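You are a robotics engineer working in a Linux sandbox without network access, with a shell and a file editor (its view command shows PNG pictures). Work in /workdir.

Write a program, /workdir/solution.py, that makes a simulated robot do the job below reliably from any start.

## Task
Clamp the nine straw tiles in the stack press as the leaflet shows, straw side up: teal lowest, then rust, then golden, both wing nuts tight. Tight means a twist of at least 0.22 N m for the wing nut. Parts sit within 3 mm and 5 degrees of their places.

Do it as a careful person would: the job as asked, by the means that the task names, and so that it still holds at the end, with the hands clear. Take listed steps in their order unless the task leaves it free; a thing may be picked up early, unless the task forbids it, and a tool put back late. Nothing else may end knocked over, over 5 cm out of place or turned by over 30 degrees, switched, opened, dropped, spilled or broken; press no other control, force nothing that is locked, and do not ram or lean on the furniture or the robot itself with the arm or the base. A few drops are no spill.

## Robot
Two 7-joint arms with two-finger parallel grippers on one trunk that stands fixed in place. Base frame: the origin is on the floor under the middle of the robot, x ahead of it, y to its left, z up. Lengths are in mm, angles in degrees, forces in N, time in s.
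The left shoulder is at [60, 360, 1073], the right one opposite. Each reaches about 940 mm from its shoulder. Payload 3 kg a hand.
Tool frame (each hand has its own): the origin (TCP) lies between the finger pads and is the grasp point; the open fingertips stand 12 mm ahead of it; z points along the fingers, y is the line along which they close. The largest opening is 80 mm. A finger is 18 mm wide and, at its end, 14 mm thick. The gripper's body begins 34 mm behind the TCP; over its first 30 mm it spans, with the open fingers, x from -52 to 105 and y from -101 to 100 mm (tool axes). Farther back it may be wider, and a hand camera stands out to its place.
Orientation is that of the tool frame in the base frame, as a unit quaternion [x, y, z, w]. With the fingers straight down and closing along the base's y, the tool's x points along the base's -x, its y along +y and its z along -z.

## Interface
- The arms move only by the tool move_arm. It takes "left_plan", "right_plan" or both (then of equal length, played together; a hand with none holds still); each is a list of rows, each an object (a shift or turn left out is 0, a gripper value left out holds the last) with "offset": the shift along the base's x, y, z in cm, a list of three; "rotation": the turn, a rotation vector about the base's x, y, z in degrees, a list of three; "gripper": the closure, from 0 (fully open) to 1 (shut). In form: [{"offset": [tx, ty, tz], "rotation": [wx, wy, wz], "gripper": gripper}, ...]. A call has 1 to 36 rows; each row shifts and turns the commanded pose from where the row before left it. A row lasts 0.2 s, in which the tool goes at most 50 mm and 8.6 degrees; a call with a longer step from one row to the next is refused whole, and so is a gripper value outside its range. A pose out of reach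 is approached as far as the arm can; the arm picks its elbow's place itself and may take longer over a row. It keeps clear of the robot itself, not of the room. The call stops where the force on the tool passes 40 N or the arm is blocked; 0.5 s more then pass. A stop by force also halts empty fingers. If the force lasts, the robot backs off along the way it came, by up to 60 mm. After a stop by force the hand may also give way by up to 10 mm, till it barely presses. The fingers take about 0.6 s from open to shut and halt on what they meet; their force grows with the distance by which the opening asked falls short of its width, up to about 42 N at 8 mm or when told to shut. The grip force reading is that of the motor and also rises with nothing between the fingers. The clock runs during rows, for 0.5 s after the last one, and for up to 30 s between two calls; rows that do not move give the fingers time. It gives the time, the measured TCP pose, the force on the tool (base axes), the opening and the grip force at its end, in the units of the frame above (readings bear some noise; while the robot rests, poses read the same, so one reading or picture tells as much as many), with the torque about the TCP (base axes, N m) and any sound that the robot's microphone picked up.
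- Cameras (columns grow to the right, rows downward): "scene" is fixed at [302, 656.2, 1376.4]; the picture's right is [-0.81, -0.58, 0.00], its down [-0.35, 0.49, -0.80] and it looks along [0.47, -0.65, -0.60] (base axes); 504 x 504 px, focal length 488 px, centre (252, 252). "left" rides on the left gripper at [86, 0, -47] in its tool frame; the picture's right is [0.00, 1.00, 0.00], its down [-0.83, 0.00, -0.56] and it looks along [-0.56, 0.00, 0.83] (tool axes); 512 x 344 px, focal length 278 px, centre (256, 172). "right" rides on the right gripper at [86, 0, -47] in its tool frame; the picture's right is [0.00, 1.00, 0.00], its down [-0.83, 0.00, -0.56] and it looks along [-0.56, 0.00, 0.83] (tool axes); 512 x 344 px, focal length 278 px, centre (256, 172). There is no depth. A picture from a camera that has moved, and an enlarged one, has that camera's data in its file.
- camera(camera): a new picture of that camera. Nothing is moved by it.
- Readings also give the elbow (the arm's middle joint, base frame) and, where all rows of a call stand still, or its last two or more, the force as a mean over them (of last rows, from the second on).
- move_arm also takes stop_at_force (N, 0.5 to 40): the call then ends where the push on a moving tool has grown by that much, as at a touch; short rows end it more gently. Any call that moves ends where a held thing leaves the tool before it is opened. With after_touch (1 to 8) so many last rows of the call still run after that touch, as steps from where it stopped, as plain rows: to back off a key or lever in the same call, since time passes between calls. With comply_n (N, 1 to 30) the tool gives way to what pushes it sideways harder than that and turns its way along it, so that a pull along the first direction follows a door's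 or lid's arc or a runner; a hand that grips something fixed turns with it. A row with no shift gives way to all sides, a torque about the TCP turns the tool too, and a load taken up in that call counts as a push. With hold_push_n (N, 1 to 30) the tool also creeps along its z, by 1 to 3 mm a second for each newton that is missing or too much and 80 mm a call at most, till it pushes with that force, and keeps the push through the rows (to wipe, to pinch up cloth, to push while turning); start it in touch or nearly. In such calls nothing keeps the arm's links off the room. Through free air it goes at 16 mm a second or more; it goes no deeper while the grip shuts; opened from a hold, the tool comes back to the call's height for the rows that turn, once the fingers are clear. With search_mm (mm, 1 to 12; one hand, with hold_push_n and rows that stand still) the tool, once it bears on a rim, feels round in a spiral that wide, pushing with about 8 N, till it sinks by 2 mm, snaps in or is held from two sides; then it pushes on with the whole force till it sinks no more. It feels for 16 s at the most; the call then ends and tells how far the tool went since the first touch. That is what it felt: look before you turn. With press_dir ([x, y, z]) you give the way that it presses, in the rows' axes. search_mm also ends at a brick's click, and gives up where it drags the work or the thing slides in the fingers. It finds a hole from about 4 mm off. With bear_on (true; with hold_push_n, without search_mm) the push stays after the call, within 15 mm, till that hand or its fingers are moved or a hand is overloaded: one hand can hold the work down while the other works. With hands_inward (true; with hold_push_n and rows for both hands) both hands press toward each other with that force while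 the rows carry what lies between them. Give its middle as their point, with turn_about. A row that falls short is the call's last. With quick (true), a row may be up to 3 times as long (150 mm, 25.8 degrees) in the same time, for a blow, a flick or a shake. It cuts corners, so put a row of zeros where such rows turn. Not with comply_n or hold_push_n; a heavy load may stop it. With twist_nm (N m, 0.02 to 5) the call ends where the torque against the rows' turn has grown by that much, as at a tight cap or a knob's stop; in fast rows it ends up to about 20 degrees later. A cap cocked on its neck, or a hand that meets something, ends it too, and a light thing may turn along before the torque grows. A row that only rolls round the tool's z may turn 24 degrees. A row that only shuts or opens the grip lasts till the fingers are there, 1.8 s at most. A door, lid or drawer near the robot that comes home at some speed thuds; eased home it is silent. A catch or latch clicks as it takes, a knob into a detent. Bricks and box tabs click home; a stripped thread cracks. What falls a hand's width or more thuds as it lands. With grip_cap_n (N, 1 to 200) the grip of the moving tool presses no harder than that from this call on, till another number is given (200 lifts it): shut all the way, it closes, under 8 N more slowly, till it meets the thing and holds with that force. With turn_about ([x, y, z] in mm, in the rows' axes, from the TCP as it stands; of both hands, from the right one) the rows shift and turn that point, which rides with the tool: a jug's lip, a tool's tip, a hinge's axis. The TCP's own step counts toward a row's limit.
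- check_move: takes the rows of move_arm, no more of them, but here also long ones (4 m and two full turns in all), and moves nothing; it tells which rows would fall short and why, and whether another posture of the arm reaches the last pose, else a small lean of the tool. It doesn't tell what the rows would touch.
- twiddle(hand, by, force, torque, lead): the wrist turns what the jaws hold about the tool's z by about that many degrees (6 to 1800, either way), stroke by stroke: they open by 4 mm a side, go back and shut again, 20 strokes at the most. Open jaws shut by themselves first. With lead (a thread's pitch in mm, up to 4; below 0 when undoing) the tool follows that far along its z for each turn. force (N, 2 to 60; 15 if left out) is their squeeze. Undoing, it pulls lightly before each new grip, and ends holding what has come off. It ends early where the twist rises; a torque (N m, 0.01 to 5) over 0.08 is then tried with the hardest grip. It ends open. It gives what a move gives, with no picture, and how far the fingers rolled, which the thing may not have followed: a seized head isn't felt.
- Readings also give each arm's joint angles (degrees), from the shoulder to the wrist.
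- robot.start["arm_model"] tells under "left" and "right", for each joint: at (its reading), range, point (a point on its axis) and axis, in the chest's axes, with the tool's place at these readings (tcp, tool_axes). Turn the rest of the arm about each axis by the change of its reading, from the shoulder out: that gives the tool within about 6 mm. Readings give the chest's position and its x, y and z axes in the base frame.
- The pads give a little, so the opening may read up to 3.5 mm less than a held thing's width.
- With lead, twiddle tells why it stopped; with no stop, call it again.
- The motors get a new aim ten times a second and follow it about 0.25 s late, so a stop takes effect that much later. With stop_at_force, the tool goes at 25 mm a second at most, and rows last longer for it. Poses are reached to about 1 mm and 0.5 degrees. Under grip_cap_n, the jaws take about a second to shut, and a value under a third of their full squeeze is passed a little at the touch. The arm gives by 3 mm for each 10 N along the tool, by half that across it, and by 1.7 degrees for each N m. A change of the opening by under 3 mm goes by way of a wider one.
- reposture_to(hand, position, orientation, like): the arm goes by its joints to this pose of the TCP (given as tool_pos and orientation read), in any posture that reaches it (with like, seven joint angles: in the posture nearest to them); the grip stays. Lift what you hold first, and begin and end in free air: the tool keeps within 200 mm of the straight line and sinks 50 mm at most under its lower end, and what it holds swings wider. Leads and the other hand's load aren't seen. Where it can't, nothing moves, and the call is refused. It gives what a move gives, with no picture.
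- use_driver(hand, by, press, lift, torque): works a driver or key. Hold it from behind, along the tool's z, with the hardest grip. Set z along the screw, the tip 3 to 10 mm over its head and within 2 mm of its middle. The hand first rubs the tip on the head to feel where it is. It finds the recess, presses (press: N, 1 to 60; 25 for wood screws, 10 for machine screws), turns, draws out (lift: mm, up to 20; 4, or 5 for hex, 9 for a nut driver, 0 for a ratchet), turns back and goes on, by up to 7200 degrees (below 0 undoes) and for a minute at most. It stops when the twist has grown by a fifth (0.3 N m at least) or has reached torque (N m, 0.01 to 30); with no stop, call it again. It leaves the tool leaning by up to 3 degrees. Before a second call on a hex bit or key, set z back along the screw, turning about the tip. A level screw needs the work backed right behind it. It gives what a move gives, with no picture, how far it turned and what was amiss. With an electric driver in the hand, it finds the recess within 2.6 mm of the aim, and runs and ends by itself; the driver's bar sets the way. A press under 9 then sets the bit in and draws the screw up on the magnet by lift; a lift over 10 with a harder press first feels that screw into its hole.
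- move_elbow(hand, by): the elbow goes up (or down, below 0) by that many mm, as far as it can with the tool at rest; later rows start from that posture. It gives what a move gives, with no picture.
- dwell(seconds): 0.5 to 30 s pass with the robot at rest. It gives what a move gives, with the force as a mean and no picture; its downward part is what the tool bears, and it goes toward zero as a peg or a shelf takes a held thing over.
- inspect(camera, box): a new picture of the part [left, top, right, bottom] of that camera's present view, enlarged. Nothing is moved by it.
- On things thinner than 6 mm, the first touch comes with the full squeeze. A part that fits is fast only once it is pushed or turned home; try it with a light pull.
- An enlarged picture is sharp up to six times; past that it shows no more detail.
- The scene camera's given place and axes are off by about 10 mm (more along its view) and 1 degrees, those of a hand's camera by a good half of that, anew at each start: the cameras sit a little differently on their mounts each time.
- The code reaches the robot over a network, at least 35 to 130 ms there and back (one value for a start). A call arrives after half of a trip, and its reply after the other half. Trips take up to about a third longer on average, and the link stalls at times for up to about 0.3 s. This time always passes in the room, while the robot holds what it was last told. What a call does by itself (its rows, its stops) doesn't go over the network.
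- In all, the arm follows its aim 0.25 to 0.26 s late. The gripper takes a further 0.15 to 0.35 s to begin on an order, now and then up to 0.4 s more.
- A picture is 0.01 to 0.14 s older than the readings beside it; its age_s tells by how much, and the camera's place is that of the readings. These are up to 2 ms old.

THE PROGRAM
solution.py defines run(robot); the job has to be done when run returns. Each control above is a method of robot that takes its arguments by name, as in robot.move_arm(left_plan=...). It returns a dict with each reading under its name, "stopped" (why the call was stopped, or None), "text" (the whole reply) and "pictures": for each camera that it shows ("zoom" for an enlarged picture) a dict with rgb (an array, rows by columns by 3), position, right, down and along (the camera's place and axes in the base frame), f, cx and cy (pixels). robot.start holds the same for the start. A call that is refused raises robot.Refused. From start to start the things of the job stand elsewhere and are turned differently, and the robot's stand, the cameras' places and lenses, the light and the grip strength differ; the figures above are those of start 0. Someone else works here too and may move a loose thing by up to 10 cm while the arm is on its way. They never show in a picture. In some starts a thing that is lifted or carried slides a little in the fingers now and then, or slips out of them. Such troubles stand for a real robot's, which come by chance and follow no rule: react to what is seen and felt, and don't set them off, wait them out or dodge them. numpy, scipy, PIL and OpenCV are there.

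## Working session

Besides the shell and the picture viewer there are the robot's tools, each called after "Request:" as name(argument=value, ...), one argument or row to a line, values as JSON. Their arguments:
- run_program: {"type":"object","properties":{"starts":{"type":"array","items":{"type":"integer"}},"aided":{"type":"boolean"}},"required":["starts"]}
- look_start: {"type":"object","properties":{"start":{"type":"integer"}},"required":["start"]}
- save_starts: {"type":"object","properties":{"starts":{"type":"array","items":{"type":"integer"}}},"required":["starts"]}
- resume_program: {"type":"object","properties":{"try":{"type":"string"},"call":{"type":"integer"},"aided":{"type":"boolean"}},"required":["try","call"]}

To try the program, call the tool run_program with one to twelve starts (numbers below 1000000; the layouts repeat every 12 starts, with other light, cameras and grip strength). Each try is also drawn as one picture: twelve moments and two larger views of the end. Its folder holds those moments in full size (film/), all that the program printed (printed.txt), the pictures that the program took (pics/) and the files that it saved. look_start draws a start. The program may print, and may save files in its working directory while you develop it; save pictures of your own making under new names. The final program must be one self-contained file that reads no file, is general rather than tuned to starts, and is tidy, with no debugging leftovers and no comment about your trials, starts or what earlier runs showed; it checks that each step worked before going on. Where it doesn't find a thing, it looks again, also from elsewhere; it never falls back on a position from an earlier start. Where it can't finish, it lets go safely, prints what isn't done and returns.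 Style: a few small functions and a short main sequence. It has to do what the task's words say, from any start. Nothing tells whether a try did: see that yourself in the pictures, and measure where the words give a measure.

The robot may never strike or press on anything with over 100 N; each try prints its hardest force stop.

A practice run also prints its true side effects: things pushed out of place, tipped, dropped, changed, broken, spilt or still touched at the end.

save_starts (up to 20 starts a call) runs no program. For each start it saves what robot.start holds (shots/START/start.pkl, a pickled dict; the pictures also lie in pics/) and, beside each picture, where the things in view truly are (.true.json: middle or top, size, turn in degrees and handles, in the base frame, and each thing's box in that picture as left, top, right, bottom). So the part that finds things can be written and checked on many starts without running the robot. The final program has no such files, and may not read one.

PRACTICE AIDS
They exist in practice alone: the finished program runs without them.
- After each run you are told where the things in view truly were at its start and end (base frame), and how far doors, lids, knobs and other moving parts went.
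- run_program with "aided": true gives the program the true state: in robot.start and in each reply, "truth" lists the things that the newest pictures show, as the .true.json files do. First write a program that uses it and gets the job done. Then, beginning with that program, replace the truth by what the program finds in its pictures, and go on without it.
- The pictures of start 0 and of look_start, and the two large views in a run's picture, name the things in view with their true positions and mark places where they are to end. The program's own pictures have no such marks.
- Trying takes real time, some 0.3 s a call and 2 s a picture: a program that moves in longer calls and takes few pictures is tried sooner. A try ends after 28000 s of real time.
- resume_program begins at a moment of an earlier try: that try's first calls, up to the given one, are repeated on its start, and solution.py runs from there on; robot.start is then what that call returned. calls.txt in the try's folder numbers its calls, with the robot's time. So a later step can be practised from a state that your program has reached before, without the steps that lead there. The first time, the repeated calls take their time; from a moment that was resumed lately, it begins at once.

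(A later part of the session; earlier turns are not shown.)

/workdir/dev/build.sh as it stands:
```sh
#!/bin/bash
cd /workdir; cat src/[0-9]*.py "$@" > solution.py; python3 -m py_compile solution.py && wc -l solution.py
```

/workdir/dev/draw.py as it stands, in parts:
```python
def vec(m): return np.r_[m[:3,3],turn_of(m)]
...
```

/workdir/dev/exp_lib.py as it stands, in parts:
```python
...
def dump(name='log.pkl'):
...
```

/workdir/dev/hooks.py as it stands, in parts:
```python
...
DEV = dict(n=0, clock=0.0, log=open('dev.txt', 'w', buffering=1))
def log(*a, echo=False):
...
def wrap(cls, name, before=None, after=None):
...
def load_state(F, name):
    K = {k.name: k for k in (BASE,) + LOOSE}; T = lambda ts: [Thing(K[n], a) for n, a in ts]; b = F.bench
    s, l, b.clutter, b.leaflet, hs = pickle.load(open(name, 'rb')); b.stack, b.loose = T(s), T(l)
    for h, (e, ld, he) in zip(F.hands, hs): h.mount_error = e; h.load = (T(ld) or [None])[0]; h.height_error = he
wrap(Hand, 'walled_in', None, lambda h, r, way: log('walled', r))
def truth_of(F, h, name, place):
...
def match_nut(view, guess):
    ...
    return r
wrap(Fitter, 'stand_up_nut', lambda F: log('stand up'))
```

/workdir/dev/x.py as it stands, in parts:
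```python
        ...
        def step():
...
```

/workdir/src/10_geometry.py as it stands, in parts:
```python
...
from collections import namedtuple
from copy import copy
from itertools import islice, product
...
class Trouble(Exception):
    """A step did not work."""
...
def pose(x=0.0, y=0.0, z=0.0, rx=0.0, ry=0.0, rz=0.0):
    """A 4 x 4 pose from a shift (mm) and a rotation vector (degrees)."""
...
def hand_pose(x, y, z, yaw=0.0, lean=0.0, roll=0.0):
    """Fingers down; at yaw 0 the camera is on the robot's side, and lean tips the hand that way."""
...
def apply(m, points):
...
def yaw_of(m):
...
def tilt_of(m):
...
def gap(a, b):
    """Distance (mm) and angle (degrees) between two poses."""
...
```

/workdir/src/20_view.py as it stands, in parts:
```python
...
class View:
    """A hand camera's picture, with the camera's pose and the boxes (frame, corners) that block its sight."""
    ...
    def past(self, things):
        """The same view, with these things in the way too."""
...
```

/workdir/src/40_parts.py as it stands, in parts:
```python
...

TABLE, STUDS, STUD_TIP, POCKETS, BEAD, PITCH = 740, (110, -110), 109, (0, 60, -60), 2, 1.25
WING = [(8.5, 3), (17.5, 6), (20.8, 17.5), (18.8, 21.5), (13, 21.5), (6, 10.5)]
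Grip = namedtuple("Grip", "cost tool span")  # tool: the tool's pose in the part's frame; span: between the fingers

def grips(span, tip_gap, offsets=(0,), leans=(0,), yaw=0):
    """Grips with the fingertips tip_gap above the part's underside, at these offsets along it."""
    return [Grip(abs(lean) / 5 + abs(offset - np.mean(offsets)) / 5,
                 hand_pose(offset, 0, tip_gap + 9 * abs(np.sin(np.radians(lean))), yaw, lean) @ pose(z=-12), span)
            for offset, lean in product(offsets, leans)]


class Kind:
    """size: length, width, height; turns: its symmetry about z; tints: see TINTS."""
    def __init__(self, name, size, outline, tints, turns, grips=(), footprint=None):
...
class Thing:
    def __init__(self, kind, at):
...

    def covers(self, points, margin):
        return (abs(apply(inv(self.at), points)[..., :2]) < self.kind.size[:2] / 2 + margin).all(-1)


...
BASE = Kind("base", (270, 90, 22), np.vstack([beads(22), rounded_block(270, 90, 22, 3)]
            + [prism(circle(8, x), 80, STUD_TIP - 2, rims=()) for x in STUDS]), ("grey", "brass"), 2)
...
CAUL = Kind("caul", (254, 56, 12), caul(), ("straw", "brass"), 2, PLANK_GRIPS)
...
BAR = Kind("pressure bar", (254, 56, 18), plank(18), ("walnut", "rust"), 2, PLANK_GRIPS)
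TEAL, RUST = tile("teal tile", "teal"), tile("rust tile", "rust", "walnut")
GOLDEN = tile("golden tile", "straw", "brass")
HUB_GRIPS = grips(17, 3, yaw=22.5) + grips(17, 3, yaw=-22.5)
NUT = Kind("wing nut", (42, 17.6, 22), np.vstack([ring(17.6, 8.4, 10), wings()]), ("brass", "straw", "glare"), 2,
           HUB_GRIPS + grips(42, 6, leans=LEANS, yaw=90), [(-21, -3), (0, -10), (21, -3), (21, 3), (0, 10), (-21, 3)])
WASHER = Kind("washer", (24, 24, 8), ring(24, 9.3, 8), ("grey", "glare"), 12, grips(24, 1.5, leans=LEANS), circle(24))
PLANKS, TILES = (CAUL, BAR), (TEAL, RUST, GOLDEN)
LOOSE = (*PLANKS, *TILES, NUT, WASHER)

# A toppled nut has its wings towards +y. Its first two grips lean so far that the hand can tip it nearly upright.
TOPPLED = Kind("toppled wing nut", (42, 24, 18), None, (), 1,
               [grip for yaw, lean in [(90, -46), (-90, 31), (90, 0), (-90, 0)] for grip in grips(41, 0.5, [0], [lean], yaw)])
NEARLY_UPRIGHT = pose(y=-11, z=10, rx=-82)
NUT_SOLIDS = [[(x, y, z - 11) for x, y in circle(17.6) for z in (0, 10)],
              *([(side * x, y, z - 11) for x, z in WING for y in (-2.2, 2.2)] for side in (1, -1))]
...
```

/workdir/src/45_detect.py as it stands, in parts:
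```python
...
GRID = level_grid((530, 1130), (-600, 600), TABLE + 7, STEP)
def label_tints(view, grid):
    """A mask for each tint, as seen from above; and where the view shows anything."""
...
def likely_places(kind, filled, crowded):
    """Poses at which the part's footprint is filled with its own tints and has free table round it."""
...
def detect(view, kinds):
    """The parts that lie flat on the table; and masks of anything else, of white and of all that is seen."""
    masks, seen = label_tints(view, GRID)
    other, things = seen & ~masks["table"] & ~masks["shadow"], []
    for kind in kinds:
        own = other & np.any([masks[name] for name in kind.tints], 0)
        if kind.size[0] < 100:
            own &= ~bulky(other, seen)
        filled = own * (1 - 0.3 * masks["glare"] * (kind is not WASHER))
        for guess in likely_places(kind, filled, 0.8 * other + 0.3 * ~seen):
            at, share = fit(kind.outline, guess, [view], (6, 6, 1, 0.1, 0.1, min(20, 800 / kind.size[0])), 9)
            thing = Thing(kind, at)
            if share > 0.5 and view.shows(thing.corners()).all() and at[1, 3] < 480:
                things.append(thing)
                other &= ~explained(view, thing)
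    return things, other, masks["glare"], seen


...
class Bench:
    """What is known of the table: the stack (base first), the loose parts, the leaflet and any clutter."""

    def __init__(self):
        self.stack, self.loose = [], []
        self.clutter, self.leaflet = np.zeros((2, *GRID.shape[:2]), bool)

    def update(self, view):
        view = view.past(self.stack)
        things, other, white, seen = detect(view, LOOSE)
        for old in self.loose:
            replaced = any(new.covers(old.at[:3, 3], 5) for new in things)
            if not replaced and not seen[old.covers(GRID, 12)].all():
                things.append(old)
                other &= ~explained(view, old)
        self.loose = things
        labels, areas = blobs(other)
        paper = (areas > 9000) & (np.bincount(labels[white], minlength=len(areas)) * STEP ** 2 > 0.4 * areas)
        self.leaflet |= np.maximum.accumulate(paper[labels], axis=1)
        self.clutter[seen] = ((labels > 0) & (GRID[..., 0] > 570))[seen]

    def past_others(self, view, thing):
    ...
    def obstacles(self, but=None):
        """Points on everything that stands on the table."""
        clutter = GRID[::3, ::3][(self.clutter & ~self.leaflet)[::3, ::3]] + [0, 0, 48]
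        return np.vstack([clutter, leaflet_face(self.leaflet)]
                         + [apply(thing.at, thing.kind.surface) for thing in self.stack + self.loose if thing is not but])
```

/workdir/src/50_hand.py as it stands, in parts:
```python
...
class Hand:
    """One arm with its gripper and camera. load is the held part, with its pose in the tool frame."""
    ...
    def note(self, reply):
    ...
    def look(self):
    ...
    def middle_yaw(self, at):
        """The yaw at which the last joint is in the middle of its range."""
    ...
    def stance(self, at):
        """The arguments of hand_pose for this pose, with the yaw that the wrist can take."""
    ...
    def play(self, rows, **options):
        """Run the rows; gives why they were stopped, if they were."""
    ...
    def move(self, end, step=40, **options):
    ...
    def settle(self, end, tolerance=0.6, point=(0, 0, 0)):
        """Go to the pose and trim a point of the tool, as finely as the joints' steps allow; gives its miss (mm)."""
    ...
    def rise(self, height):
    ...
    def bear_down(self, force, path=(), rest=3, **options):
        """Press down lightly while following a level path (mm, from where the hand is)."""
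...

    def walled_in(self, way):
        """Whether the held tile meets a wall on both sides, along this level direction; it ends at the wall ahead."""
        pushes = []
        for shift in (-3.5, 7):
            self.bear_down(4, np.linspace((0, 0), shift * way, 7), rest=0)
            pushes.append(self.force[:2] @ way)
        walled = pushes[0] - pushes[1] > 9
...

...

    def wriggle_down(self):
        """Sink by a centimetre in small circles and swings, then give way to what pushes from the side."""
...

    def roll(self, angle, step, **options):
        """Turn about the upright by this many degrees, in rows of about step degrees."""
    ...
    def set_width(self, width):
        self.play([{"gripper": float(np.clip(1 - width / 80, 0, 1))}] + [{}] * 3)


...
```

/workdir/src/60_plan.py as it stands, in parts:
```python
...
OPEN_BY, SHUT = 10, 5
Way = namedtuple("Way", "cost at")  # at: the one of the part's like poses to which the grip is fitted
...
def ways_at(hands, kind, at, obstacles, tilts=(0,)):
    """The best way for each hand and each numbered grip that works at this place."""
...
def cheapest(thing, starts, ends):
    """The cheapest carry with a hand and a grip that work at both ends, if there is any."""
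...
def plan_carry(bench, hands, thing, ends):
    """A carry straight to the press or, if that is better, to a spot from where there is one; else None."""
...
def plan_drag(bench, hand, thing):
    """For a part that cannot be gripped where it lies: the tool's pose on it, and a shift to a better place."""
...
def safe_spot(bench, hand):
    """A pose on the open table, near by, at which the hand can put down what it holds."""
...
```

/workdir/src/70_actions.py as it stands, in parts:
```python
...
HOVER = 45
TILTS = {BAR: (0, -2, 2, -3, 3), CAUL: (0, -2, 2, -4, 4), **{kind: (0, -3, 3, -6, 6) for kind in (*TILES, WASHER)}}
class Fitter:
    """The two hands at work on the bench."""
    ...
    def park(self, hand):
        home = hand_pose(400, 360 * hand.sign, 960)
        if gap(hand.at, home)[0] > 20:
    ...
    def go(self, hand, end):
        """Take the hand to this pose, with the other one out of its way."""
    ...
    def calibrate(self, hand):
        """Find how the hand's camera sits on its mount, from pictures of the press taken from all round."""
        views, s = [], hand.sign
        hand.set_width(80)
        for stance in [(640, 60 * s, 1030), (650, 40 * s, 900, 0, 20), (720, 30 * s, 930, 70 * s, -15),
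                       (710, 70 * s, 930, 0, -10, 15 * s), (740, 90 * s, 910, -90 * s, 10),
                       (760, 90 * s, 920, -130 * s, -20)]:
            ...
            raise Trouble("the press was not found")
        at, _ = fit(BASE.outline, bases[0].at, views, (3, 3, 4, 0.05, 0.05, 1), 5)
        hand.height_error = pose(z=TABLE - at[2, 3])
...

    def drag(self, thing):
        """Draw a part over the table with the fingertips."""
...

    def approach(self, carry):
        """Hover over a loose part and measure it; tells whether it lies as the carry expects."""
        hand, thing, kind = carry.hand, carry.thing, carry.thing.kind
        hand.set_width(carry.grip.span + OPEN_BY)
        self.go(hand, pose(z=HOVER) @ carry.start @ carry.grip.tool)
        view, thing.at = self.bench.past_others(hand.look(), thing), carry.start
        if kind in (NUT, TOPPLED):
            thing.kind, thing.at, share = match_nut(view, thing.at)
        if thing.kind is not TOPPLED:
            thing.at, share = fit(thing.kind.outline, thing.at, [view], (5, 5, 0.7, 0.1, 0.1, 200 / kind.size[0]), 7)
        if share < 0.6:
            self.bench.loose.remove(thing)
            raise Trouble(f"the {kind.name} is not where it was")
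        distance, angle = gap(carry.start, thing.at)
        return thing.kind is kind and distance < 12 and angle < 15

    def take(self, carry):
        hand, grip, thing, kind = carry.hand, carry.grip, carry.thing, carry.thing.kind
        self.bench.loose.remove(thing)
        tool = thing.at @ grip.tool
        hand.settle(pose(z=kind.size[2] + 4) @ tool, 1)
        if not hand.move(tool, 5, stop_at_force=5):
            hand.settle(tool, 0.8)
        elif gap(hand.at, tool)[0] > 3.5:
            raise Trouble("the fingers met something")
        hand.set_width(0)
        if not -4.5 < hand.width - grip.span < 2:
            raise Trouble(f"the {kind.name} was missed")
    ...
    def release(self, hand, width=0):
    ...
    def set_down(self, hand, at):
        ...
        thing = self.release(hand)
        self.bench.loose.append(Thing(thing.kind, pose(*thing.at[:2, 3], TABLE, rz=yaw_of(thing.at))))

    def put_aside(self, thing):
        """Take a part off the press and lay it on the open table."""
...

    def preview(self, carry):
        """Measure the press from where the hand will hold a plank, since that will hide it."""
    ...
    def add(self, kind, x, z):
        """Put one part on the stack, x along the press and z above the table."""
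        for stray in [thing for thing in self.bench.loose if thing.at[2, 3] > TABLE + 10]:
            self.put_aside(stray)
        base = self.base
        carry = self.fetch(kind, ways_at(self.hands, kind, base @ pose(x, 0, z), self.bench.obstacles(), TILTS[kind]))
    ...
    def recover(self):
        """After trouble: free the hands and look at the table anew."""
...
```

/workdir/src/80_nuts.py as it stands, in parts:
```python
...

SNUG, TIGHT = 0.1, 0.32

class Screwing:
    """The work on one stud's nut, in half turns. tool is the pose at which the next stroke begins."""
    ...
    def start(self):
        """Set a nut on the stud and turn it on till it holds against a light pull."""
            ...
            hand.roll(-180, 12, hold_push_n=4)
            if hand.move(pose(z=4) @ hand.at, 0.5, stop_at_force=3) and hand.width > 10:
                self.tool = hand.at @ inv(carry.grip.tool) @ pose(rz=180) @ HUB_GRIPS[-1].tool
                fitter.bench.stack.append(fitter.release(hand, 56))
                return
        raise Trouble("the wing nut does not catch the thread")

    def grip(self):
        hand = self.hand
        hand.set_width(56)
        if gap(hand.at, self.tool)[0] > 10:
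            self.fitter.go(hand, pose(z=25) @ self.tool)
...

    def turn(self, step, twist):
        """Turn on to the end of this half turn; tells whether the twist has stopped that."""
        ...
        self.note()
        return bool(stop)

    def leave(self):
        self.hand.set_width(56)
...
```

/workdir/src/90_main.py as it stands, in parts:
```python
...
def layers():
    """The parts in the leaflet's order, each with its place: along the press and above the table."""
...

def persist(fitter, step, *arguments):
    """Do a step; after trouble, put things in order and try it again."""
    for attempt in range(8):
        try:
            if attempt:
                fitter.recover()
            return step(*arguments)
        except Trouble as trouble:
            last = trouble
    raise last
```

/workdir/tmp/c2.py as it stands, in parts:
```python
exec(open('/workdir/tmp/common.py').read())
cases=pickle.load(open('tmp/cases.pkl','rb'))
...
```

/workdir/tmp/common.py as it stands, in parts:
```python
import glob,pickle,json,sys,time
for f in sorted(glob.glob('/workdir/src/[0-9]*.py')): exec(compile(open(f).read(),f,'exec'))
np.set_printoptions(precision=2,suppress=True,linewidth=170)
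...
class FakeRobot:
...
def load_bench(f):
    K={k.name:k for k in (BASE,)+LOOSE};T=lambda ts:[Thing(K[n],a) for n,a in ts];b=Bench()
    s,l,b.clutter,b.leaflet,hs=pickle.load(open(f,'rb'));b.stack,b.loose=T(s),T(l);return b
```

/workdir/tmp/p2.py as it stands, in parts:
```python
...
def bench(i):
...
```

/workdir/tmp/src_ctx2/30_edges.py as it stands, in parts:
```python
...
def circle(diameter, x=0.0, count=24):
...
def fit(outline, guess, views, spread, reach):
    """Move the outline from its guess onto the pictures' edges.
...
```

```bash
cd /workdir && python3 - <<'E'
import re
def sub(f, a, b, n=1):
    s = open(f).read(); assert s.count(a) >= 1, (f, a[:60]); open(f, 'w').write(s.replace(a, b) if n == 0 else s.replace(a, b, n))
def between(f, a, z, b):
    s = open(f).read(); i = s.index(a); j = s.index(z, i) if z else len(s); open(f, 'w').write(s[:i] + b + s[j:])

P = 'src/40_parts.py'
between(P, '# A toppled nut has', 'NUT_SOLIDS', '''COUNTS = {CAUL: 2, BAR: 1, TEAL: 3, RUST: 3, GOLDEN: 3, NUT: 2, WASHER: 2}

# A toppled nut has its wings towards +y, and is gripped over their tips.
TOPPLED = Kind("toppled wing nut", (42, 24, 18), None, (), 1,
               [Grip(0, pose(y=4) @ grip.tool, 41) for grip in grips(41, 0.5, leans=[10], yaw=-90)])
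NEARLY_UPRIGHT = pose(y=-11, z=10, rx=-95)
''')
sub(P, '''LOOSE = (*PLANKS, *TILES, NUT, WASHER)

COUNTS = {CAUL: 2, BAR: 1, TEAL: 3, RUST: 3, GOLDEN: 3, NUT: 2, WASHER: 2}
''', '''LOOSE = {CAUL: 2, BAR: 1, TEAL: 3, RUST: 3, GOLDEN: 3, NUT: 2, WASHER: 2}  # how many there are of each
''')
sub(P, '''    def covers(self, points, margin):''', '''    def lies_flat(self):
        return self.at[2, 3] < TABLE + 3 and tilt_of(self.at) < 3

    def covers(self, points, margin):''')

H = 'src/50_hand.py'
between(H, '    def walled_in', '    def wriggle_down', '''    def feel_wall(self, way):
        """Slide the held tile in this level direction till it meets its pocket's wall; tells whether it does."""
        for _ in range(5):
            self.bear_down(4, [1.5 * way], rest=0)
            if self.force[:2] @ way < -5:
                self.bear_down(4, [-2 * way], rest=0)
                return True
        self.bear_down(4, [-3.75 * way, -7.5 * way], rest=0)
        return False

    def seat(self):
        """Stir the held tile till it sits in its pocket, against the walls at its lowest edges; tells whether it does."""
        ways = [axis[:2] * (1 if axis[2] < 0 else -1) for axis in (self.at @ self.load.at)[:3, :2].T]
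        for width in (3.6, 5, 6.4):
            self.bear_down(4, [*circle(width - 1.2, count=9), *circle(width, count=11), (0, 0)], rest=7)
            if all(self.feel_wall(way) or self.feel_wall(-way) for way in ways):
                return True
        return False

''')
sub(H, '''        self.play([{"gripper": float(np.clip(1 - width / 80, 0, 1))}] + [{}] * 3)
''', '''        return self.play([{"gripper": float(np.clip(1 - width / 80, 0, 1))}] + [{}] * 3)

    def twist(self):
        """The torque about the upright, as a mean of several readings."""
        readings = []
        for _ in range(4):
            self.play([{}])
            readings.append(self.moment[2])
        return np.mean(readings)
''')

D = 'src/45_detect.py'
sub(D, '''            if share > 0.5 and view.shows''', '''            if share > (0.35 if kind is NUT else 0.5) and view.shows''')
between(D, '    def __init__(self):\n        self.stack', '        things, other, white', '''    def __init__(self):
        self.stack, self.loose = [], []
        self.clutter, self.leaflet = np.zeros(GRID.shape[:2]), np.zeros(GRID.shape[:2], bool)

    def top(self):
        return max(thing.at[2, 3] + thing.kind.size[2] for thing in self.stack)

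    def misses(self, kind):
        return sum(thing.kind is kind for thing in self.stack + self.loose) < LOOSE[kind]

    def update(self, view):
        if len(self.stack) == 1:
            for base in detect(view, [BASE])[0]:
                if norm(base.at[:2, 3] - self.stack[0].at[:2, 3]) > 4:
                    self.start_stack(base.at)
        view = view.past(self.stack)
''')
sub(D, '''        self.clutter[seen] = ((labels > 0) & (GRID[..., 0] > 570))[seen]
''', '''        self.clutter[seen] = 55 * ((labels > 0) & (GRID[..., 0] > 570))[seen]

    def start_stack(self, at):
        self.stack = [Thing(BASE, pose(*at[:2, 3], TABLE, rz=yaw_of(at) % 180))]

    def find_fallen(self, views, kind):
        """Look for a part that has fallen onto others or onto the press."""
        views, tints, fits = [view.past(self.stack) for view in views], set(kind.tints) - {"glare"}, []
        known = self.loose + [thing for thing in self.stack[1:] if tints & set(thing.kind.tints)]
        free = ~np.any([self.leaflet, GRID[..., 1] > 480, *(thing.covers(GRID, 6) for thing in known)], 0)
        on_press = free & self.stack[0].covers(GRID, 20)
        for view, (height, where) in product(views, [(6, free), (self.top() - TABLE, on_press)]):
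            masks, _ = label_tints(view, GRID + [0, 0, height + kind.size[2] - 7])
            own = where & np.any([masks[name] for name in tints], 0)
            for guess in likely_places(kind, own, 0.3 * own):
                at, tip = pose(z=height) @ guess, 700 / kind.size[:2].clip(48)
                for scale in (1, 0.5):
                    at, share = fit(kind.outline, at, views, scale * np.array([6, 6, 8, *tip[::-1], tip[0]]), 10 * scale)
                fits.append((share, Thing(kind, at)))
        share, thing = max(fits, key=lambda found: found[0], default=(0, None))
        if share > 0.5:
            self.loose.append(thing)
            self.clutter[thing.covers(GRID, 70)] = self.clutter[thing.covers(GRID, 70)].clip(0, 10)
            self.clutter[thing.covers(GRID, 8)] = 0
''')
sub(D, '''        clutter = GRID[::3, ::3][(self.clutter & ~self.leaflet)[::3, ::3]] + [0, 0, 48]
''', '''        clutter = np.dstack([GRID[..., :2], TABLE + self.clutter])[::3, ::3]
        clutter = clutter[((self.clutter > 0) & ~self.leaflet)[::3, ::3]]
''')
sub(D, "the leaflet and any clutter.", "the leaflet and the height of any clutter.")

A = 'src/70_actions.py'
sub(A, "home = hand_pose(400, 360 * hand.sign, 960)", "home = hand_pose(400, 340 * hand.sign, 960)")
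between(A, '        at, _ = fit(BASE.outline', '    def drag', '''        at, share = fit(BASE.outline, bases[0].at, views, (3, 3, 4, 0.05, 0.05, 1), 5)
        if share < 0.7:
            raise Trouble("the pictures of the press do not agree")
        hand.height_error = pose(z=TABLE - at[2, 3])
        self.bench.start_stack(at)
        self.survey(590, 280 * s)

    def survey(self, x, y):
        hand = self.left if y > 0 else self.right
        hand.set_width(80)
        self.go(hand, hand_pose(x, y, 1080))
        view = hand.look()
        self.bench.update(view)
        return view

    def find(self, kind):
        """The loose parts of a kind; as long as one is missing, it is looked for."""
        side, views = 1 if kind in PLANKS else -1, []
        for x, y in [(590, 280), (590, 20), (590, -280), (700, 380), (680, 150)]:
            if self.bench.misses(kind):
                views.append(self.survey(x, y * side))
        if self.bench.misses(kind):
            self.bench.find_fallen(views, kind)
        found = [thing for thing in self.bench.loose if thing.kind is kind]
        if not found:
            raise Trouble(f"no {kind.name} was found")
        return found

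''')
sub(A, '''        views, s = [], hand.sign
        hand.set_width(80)
''', '''        views, s = [], hand.sign
        hand.height_error = np.eye(4)
        hand.set_width(80)
''')
sub(A, '''            thing.at, share = fit(thing.kind.outline, thing.at, [view], (5, 5, 0.7, 0.1, 0.1, 200 / kind.size[0]), 7)
''', '''            turn = 200 / kind.size[0]
            spread = (5, 5, 0.7, 0.1, 0.1, turn) if thing.lies_flat() else (4, 4, 3, 4, min(4, turn), turn)
            thing.at, share = fit(thing.kind.outline, thing.at, [view], spread, 7)
''')
sub(A, '''        hand.set_width(0)
        if not -4.5 < hand.width - grip.span < 2:''', '''        if hand.set_width(0) or not -4.5 < hand.width - grip.span < 2:''')
between(A, '        self.bench.loose.append(Thing(thing.kind, pose(*thing.at[:2, 3], TABLE', '    def preview', '''        self.bench.loose.append(Thing(thing.kind, pose(*thing.at[:2, 3], at[2, 3], rz=yaw_of(thing.at))))

    def put_right(self, thing):
        """Stand a toppled nut up; lay any other stray part on the open table."""
        ways = ways_at(self.hands, thing.kind, thing.at, self.bench.obstacles(thing), TILTS.get(thing.kind, (0,)))
        carry = cheapest(thing, ways, ways)
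        if carry is None:
            self.drag(thing)
        elif self.approach(carry):
            self.take(carry)
            if thing.kind is TOPPLED:
                self.stand_up(carry.hand)
            else:
                self.set_down(carry.hand, safe_spot(self.bench, carry.hand))

    def stand_up(self, hand):
        """Set the held nut upright on the pressure bar, where the hand has room to lie level."""
        hand.load = Thing(NUT, hand.load.at @ NEARLY_UPRIGHT)
        spot = self.base @ pose(35 * hand.sign, 0, levels()[BAR][0] + BAR.size[2], rz=180 + 20 * hand.sign)
        above = hand_pose(*spot[:2, 3], 940, hand.stance(spot @ inv(hand.load.at))[3])
        self.go(hand, above)
        self.set_down(hand, spot)
        self.go(hand, above)

    def fetch(self, kind, ends):
        """Take a part of this kind in a grip that suits one of the ends; gives that carry."""
        if not ends:
            raise Trouble(f"the place for the {kind.name} cannot be reached")
        for _ in range(10):
            things = self.strays() or self.find(kind)
            if self.strays():
                self.put_right(self.strays()[0])
                continue
            carries = filter(None, (plan_carry(self.bench, self.hands, thing, ends) for thing in things))
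            carry = min(carries, key=lambda carry: carry.cost, default=None)
            if carry and carry.final and kind in PLANKS:
                self.preview(carry)
            if carry is None:
                self.drag(things[0])
            elif self.approach(carry):
                self.take(carry)
                if carry.final:
                    return carry
                self.set_down(carry.hand, carry.end)
        raise Trouble(f"no {kind.name} could be taken")

    def strays(self):
        return [thing for thing in self.bench.loose if thing.kind is TOPPLED or not thing.lies_flat()]

''')
sub(A, "levels()[BAR][0] + BAR.size[2]", "BAR_TOP")
sub(P, "TABLE, STUDS, STUD_TIP, POCKETS, BEAD, PITCH = 740, (110, -110), 109, (0, 60, -60), 2, 1.25", "TABLE, BAR_TOP, STUD_TIP = 740, 94, 109  # above the floor; above the table\nSTUDS, POCKETS, BEAD, PITCH = (110, -110), (0, 60, -60), 2, 1.25")
sub(A, '''        for stray in [thing for thing in self.bench.loose if thing.at[2, 3] > TABLE + 10]:
            self.put_aside(stray)
''', '')
s = open(A).read()
open(A, 'w').write(s + '''
    def let_go(self):
        """Lay down whatever is held where it is, and take the hands clear."""
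        for hand in self.hands:
            with suppress(Trouble, hand.robot.Refused):
                if hand.load:
                    hand.move(pose(z=TABLE - hand.at[2, 3]) @ hand.at, 10, stop_at_force=4)
                    self.release(hand)
                hand.set_width(max(hand.width, 50))
                self.park(hand)
''')
sub('src/10_geometry.py', "from copy import copy", "from contextlib import suppress\nfrom copy import copy")

N = 'src/80_nuts.py'
sub(N, "SNUG, TIGHT = 0.1, 0.32", "SNUG, TWISTS = 0.11, (0.2, 0.36, 0.36)  # N m; the last round tries that both nuts have stayed tight")
between(N, '            if hand.move(pose(z=4)', '    def grip', '''            self.tool = hand.at @ inv(carry.grip.tool) @ pose(rz=180) @ HUB_GRIPS[-1].tool
            hand.move(pose(z=3) @ hand.at, 1)
            if hand.force[2] < -1.5:
                hand.move(pose(z=-0.8) @ hand.at)
                fitter.bench.stack.append(fitter.release(hand, 56))
                return
        raise Trouble("the wing nut does not catch the thread")

''')
between(N, '    def turn', None, '''    def run_down(self, strokes, step):
        """Turn on by so many half turns, in rows of step degrees; tells whether the nut has come to bear."""
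        hand, stop = self.hand, None
        for _ in range(strokes):
            if not stop:
                self.grip()
                stop = hand.roll(hand.middle_yaw(hand.at) - 90 - hand.stance(hand.at)[3], step, twist_nm=SNUG)
                self.note()
        self.leave()
        return bool(stop)

    def tighten(self, twist):
        """Turn on in small steps till the nut withstands this twist."""
        hand = self.hand
        self.grip()
        for _ in range(200):
            hand.roll(-1.5, 1.5)
            if hand.moment[2] > twist and hand.twist() > twist:
                self.note()
                return self.leave()
            if hand.stance(hand.at)[3] < hand.middle_yaw(hand.at) - 120:
                self.note()
                self.grip()
        self.note()
        raise Trouble("the wing nut does not get tight")

    def leave(self):
        self.hand.set_width(56)
        self.hand.rise(HOVER)

    def is_down(self):
        nut = self.tool @ inv(HUB_GRIPS[-1].tool)
        return nut[2, 3] < TABLE + BAR_TOP + WASHER.size[2] + 3
''')
sub(N, "        return bool(stop)\n\n    def tighten", "        return bool(stop)\n\n    def tighten")
M = 'src/90_main.py'
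between(M, 'def persist', None, '''def persist(fitter, step, *arguments):
    """Do a step; after trouble, put things in order and try it again."""
    for attempt in range(8):
        try:
            if attempt:
                fitter.recover()
            return step(*arguments)
        except (Trouble, fitter.left.robot.Refused) as trouble:
            last = trouble
    raise Trouble(last)


def clamp(fitter):
    """Screw both nuts down evenly, so that the bar stays level, and tighten them in turn."""
    nuts = [Screwing(fitter, x) for x in STUDS]
    for nut in nuts:
        persist(fitter, nut.start)
        persist(fitter, nut.run_down, 8, 10)
    for _ in range(6):
        if all([persist(fitter, nut.run_down, 1, 6) for nut in nuts]):
            break
    for twist, nut in product(TWISTS, nuts):
        persist(fitter, nut.tighten, twist)
    if not all(nut.is_down() for nut in nuts):
        raise Trouble("a wing nut has got tight above its seat")


def run(robot):
    fitter = Fitter(robot)
    try:
        for hand in fitter.hands:
            persist(fitter, fitter.calibrate, hand)
        for layer in layers():
            persist(fitter, fitter.add, *layer)
        clamp(fitter)
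        print("The nine tiles are in the press, and both wing nuts are tight.")
    except Trouble as trouble:
        stacked = [thing.kind for thing in fitter.bench.stack]
        left_over = [f"{count - stacked.count(kind)} x {kind.name}" for kind, count in LOOSE.items()
                     if stacked.count(kind) < count]
        print(f"Not done: {trouble}. The press is not clamped. Parts not on it: {', '.join(left_over) or 'none'}.")
    fitter.let_go()
''')
K = 'dev/hooks.py'
sub(K, "wrap(Hand, 'walled_in', None, lambda h, r, way: log('walled', r))", "wrap(Hand, 'feel_wall', None, lambda h, r, way: log('WALL', r))\nwrap(Hand, 'twist', None, lambda h, r: log('TWIST', h.side, '%.2f' % r))")
sub(K, "wrap(Fitter, 'stand_up_nut', lambda F: log('stand up'))", '''wrap(Fitter, 'stand_up', lambda F, h: log('stand up'))
wrap(Fitter, 'put_right', lambda F, t: log('put right', t.kind.name, vec(t.at)))
wrap(Screwing, 'leave', lambda S: log('NUT', S.hand.side, 'yaw %.0f' % (S.hand.stance(S.hand.at)[3] - S.hand.middle_yaw(S.hand.at)), 'level %.1f' % (S.tool[2, 3] - 755), 'w', S.hand.width))
def _fallen(b, views, kind):
    DEV['n'] += 1; log('FALLEN?', kind.name, DEV['n']); T = lambda ts: [(t.kind.name, t.at) for t in ts]
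    pickle.dump((kind.name, [(v.rgb, v.f, v.centre, v.camera, v.blockers) for v in views], T(b.stack), T(b.loose), b.clutter, b.leaflet), open('fallen%03d.pkl' % DEV['n'], 'wb'))
wrap(Bench, 'find_fallen', _fallen)
class Overtime(Exception): pass
_note1 = Hand.note
def _note2(self, reply):
    if reply.get('clock', 0) > DEV.get('limit', 2700): raise Overtime
    return _note1(self, reply)
Hand.note = _note2
_run = run
def run(robot):
    try: DEV.get('main', _run)(robot)
    except Overtime: print('OVERTIME')''')
sub(K, "for k in (BASE,) + LOOSE}", "for k in (BASE, *LOOSE)}")
sub('tmp/common.py', "for k in (BASE,)+LOOSE}", "for k in (BASE,TOPPLED,*LOOSE)}")
E
grep -n "LOOSE" src/*; dev/build.sh dev/hooks.py
```

```text
src/40_parts.py:95:LOOSE = {CAUL: 2, BAR: 1, TEAL: 3, RUST: 3, GOLDEN: 3, NUT: 2, WASHER: 2}  # how many there are of each
src/45_detect.py:147:        return sum(thing.kind is kind for thing in self.stack + self.loose) < LOOSE[kind]
src/45_detect.py:155:        things, other, white, seen = detect(view, LOOSE)
src/90_main.py:52:        left_over = [f"{count - stacked.count(kind)} x {kind.name}" for kind, count in LOOSE.items()
1395 solution.py
```

```bash
cd /workdir && cat > tmp/ed.py <<'E'
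def sub(f, a, b):
    s = open(f).read(); assert s.count(a) >= 1, (f, a[:60]); open(f, 'w').write(s.replace(a, b, 1))
def between(f, a, z, b):
    s = open(f).read(); i = s.index(a); j = s.index(z, i) if z else len(s); open(f, 'w').write(s[:i] + b + s[j:])
G,V,E,P,D,H,L,A,N,M=['/workdir/src/'+n+'.py' for n in '10_geometry 20_view 30_edges 40_parts 45_detect 50_hand 60_plan 70_actions 80_nuts 90_main'.split()]
K='/workdir/dev/hooks.py'
E
python3 - <<'E'
exec(open('/workdir/tmp/ed.py').read())
sub(A, "        self.bench.start_stack(at)\n", "        self.bench.start_stack(at)\n        self.bench.update(views[0])\n")
sub(D, "self.stack[0].at[:2, 3]) > 4", "self.stack[0].at[:2, 3]) > 7")
between(A, '    def approach', '        hand.settle(pose(z=kind.size[2] + 4)', '''    def approach(self, carry):
        """Hover over a loose part and measure it; gives the carry, trimmed, if the part lies about as expected."""
        hand, thing, kind, expected = carry.hand, carry.thing, carry.thing.kind, carry.thing.at
        hand.set_width(carry.grip.span + OPEN_BY)
        self.go(hand, pose(z=HOVER) @ carry.start @ carry.grip.tool)
        view, turn = self.bench.past_others(hand.look(), thing), 200 / kind.size[0]
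        if kind in (NUT, TOPPLED):
            level = TABLE + (BAR_TOP if expected[2, 3] > TABLE + BAR_TOP - 10 else 0)
            thing.kind, thing.at, share = match_nut(view, pose(*expected[:2, 3], level, rz=yaw_of(expected)))
        if thing.kind is not TOPPLED:
            spread = (5, 5, 0.7, 0.1, 0.1, turn) if tilt_of(thing.at) < 3 else (4, 4, 3, 4, min(4, turn), turn)
            thing.at, share = fit(thing.kind.outline, thing.at, [view], spread, 7)
        if share < 0.6:
            self.bench.loose.remove(thing)
            raise Trouble(f"the {kind.name} is not where it was")
        distance, angle = gap(expected, thing.at)
        if thing.kind is kind and distance < 12 and angle < 15:
            return carry._replace(start=thing.at @ inv(expected) @ carry.start)
        return None

    def take(self, carry):
        hand, grip, thing, kind = carry.hand, carry.grip, carry.thing, carry.thing.kind
        self.bench.loose.remove(thing)
        tool = carry.start @ grip.tool
''')
sub(A, '''        elif self.approach(carry):
            self.take(carry)
            if thing.kind is TOPPLED''', '''        elif carry := self.approach(carry):
            self.take(carry)
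            if thing.kind is TOPPLED''')
sub(A, "            elif self.approach(carry):", "            elif carry := self.approach(carry):")
E
cat > dev/x.py <<'E'

def anyhow(F, kind): return {key: Way(0, None) for key in product(F.hands, range(len(kind.grips)))}
def topple(F, n):
    global BAR_TOP
    BAR_TOP = 70
    for layer in ((CAUL, 0, 24), (CAUL, 0, 38), (BAR, 0, 52)): persist(F, F.add, *layer)
    for k in range(6):
        def step():
            c = F.fetch(NUT, {key: Way(0, None) for key in product(F.hands, (0, 1))}); h = c.hand
            log('GOT IT', k, echo=True)
            if k == 5: return F.set_down(h, safe_spot(F.bench, h))
            h.play([{'rotation': [5, 5 * (-1) ** k, 0]}] * (1 + k % 3) + [{}])
            h.set_width(40); h.load = None; log('dropped', k)
        persist(F, step); F.recover()
def heaps(F, n):
    rng = np.random.default_rng(n)
    for k, (kind, on) in enumerate([(TEAL, 'tile'), (RUST, 'base'), (GOLDEN, 'tile'), (TEAL, 'edge'), (CAUL, 'plank'), (RUST, 'tile'), (TEAL, 'tile')]):
        def step():
            ends = {key: w for key, w in anyhow(F, kind).items() if abs(F.hands[0].stance(kind.grips[key[1]].tool)[4]) < 11}
            c = F.fetch(kind, ends); h = c.hand
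            others = sorted([t for t in F.bench.loose if t.kind in (PLANKS if on == 'plank' else TILES)], key=lambda t: norm(t.at[:2, 3] - [680, 250 * h.sign]))
            a = rng.uniform(0, 6.3)
            xy = {'base': apply(F.base, [rng.uniform(-50, 0), rng.uniform(-8, 8), 0])[:2], 'edge': apply(F.base, [-20, 55, 0])[:2], 'plank': others[0].at[:2, 3] + [35, 10]}.get(on, others[0].at[:2, 3] + rng.uniform(22, 36) * np.array([np.cos(a), np.sin(a)]))
            part = h.at @ h.load.at
            F.go(h, pose(*xy - part[:2, 3], 75) @ h.at); h.set_width(80); h.load = None; log('dropped', kind.name, on, xy)
        persist(F, step); F.recover()
        def again():
            for _ in range(4):
                F.find(kind)
                if not F.strays(): break
                F.put_right(F.strays()[0])
            log('CLEARED' if not F.bench.misses(kind) and not F.strays() else 'MISSING', kind.name, on, echo=True)
        persist(F, again)
def main(robot):
    n = int(os.getcwd().split('start')[-1])
    if not 100 <= n < 300: return _run(robot)
    F = Fitter(robot); DEV['limit'] = 1800
    try:
        for h in F.hands: F.calibrate(h)
        (topple if n < 200 else heaps)(F, n)
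    except Trouble: log('GAVE UP', echo=True)
DEV['main'] = main
E
dev/build.sh dev/hooks.py dev/x.py
cat > tmp/p4.py <<'E'
exec(open('/workdir/tmp/common.py').read())
zs=[];ts=[]
for f in glob.glob('runs/019_*/state_22_0.pkl'):
    b=load_bench(f); zs+=[t.at[2,3]-740 for t in b.loose]; ts+=[tilt_of(t.at) for t in b.loose]; print(len(b.loose),end=' ')
print(np.min(zs),np.max(zs),np.max(ts))
# fallen tile, run 019 start 8
d='runs/019_start8/'; b=load_bench(d+'state_22_-60.pkl'); b.clutter=b.clutter*55.0
hs=pickle.load(open(d+'state_22_-60.pkl','rb'))[4]; views=[]
import json
for n,s in (('186','right'),('190','right'),('195','right'),('200','right'),('208','left')):
    j=json.load(open(d+f'pics/{n}_{s}.json'))
    if n=='186': print(j)
E
python3 tmp/p4.py
```

```text
1440 solution.py
16 16 16 16 16 -1.2134912041555026 0.43624052129439406 0.019486181011489936
{'position': [614.7, -380.3, 1128.0], 'right': [0.0013, 1.0, -0.0017], 'down': [0.8264, -0.0002, 0.563], 'along': [0.563, -0.0021, -0.8264], 'f': 277.7, 'cx': 256.0, 'cy': 172.0, 'age_s': 0.105}
```

```bash
cd /workdir && cat > tmp/p4.py <<'E'
exec(open('/workdir/tmp/common.py').read())
d='runs/019_start8/'; b=load_bench(d+'state_22_-60.pkl'); b.clutter=b.clutter*55.0
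hs=pickle.load(open(d+'state_22_-60.pkl','rb'))[4]; views=[]
for n,s in (('186','right'),('190','right'),('208','left'),('195','right'),('200','right')):
    j=json.load(open(d+f'pics/{n}_{s}.json')); j['rgb']=cv2.imread(d+f'pics/{n}_{s}.png')[...,::-1].copy()
    v=View(j,[]); e,_,he=hs[s=='right']; v.camera=he@v.stated@e; views.append(v); b.update(v)
print([t.kind.name[:4] for t in b.loose], b.misses(TEAL)); t0=time.time()
b.find_fallen(views,TEAL); t=b.loose[-1]; print(t.kind.name, vec(t.at), apply(t.at,[0,0,5]), tilt_of(t.at), time.time()-t0)
F=Fitter(FakeRobot(8)); F.bench=b
ways=ways_at(F.hands,TEAL,t.at,b.obstacles(t),TILTS[TEAL]); c=cheapest(t,ways,ways); print(len(ways), c and (c.hand.side,c.cost,c.hand.stance(c.start@c.grip.tool)), time.time()-t0)
if not c: print(plan_drag(b,F.right,t))
E
python3 tmp/p4.py
```

```text
['rust', 'rust', 'rust', 'gold', 'gold', 'gold', 'wing', 'wing', 'wash', 'wash', 'caul', 'caul', 'pres'] True
teal tile [ 816.47 -201.61  747.64  -18.03   -3.76   10.75] [ 816.   -200.11  752.38] 18.39468622192976 7.596555948257446
73 ('right', np.float64(16.04856967519715), array([ 817.38, -210.21,  769.61,  101.4 ,    6.71,    2.02])) 12.774718284606934
```

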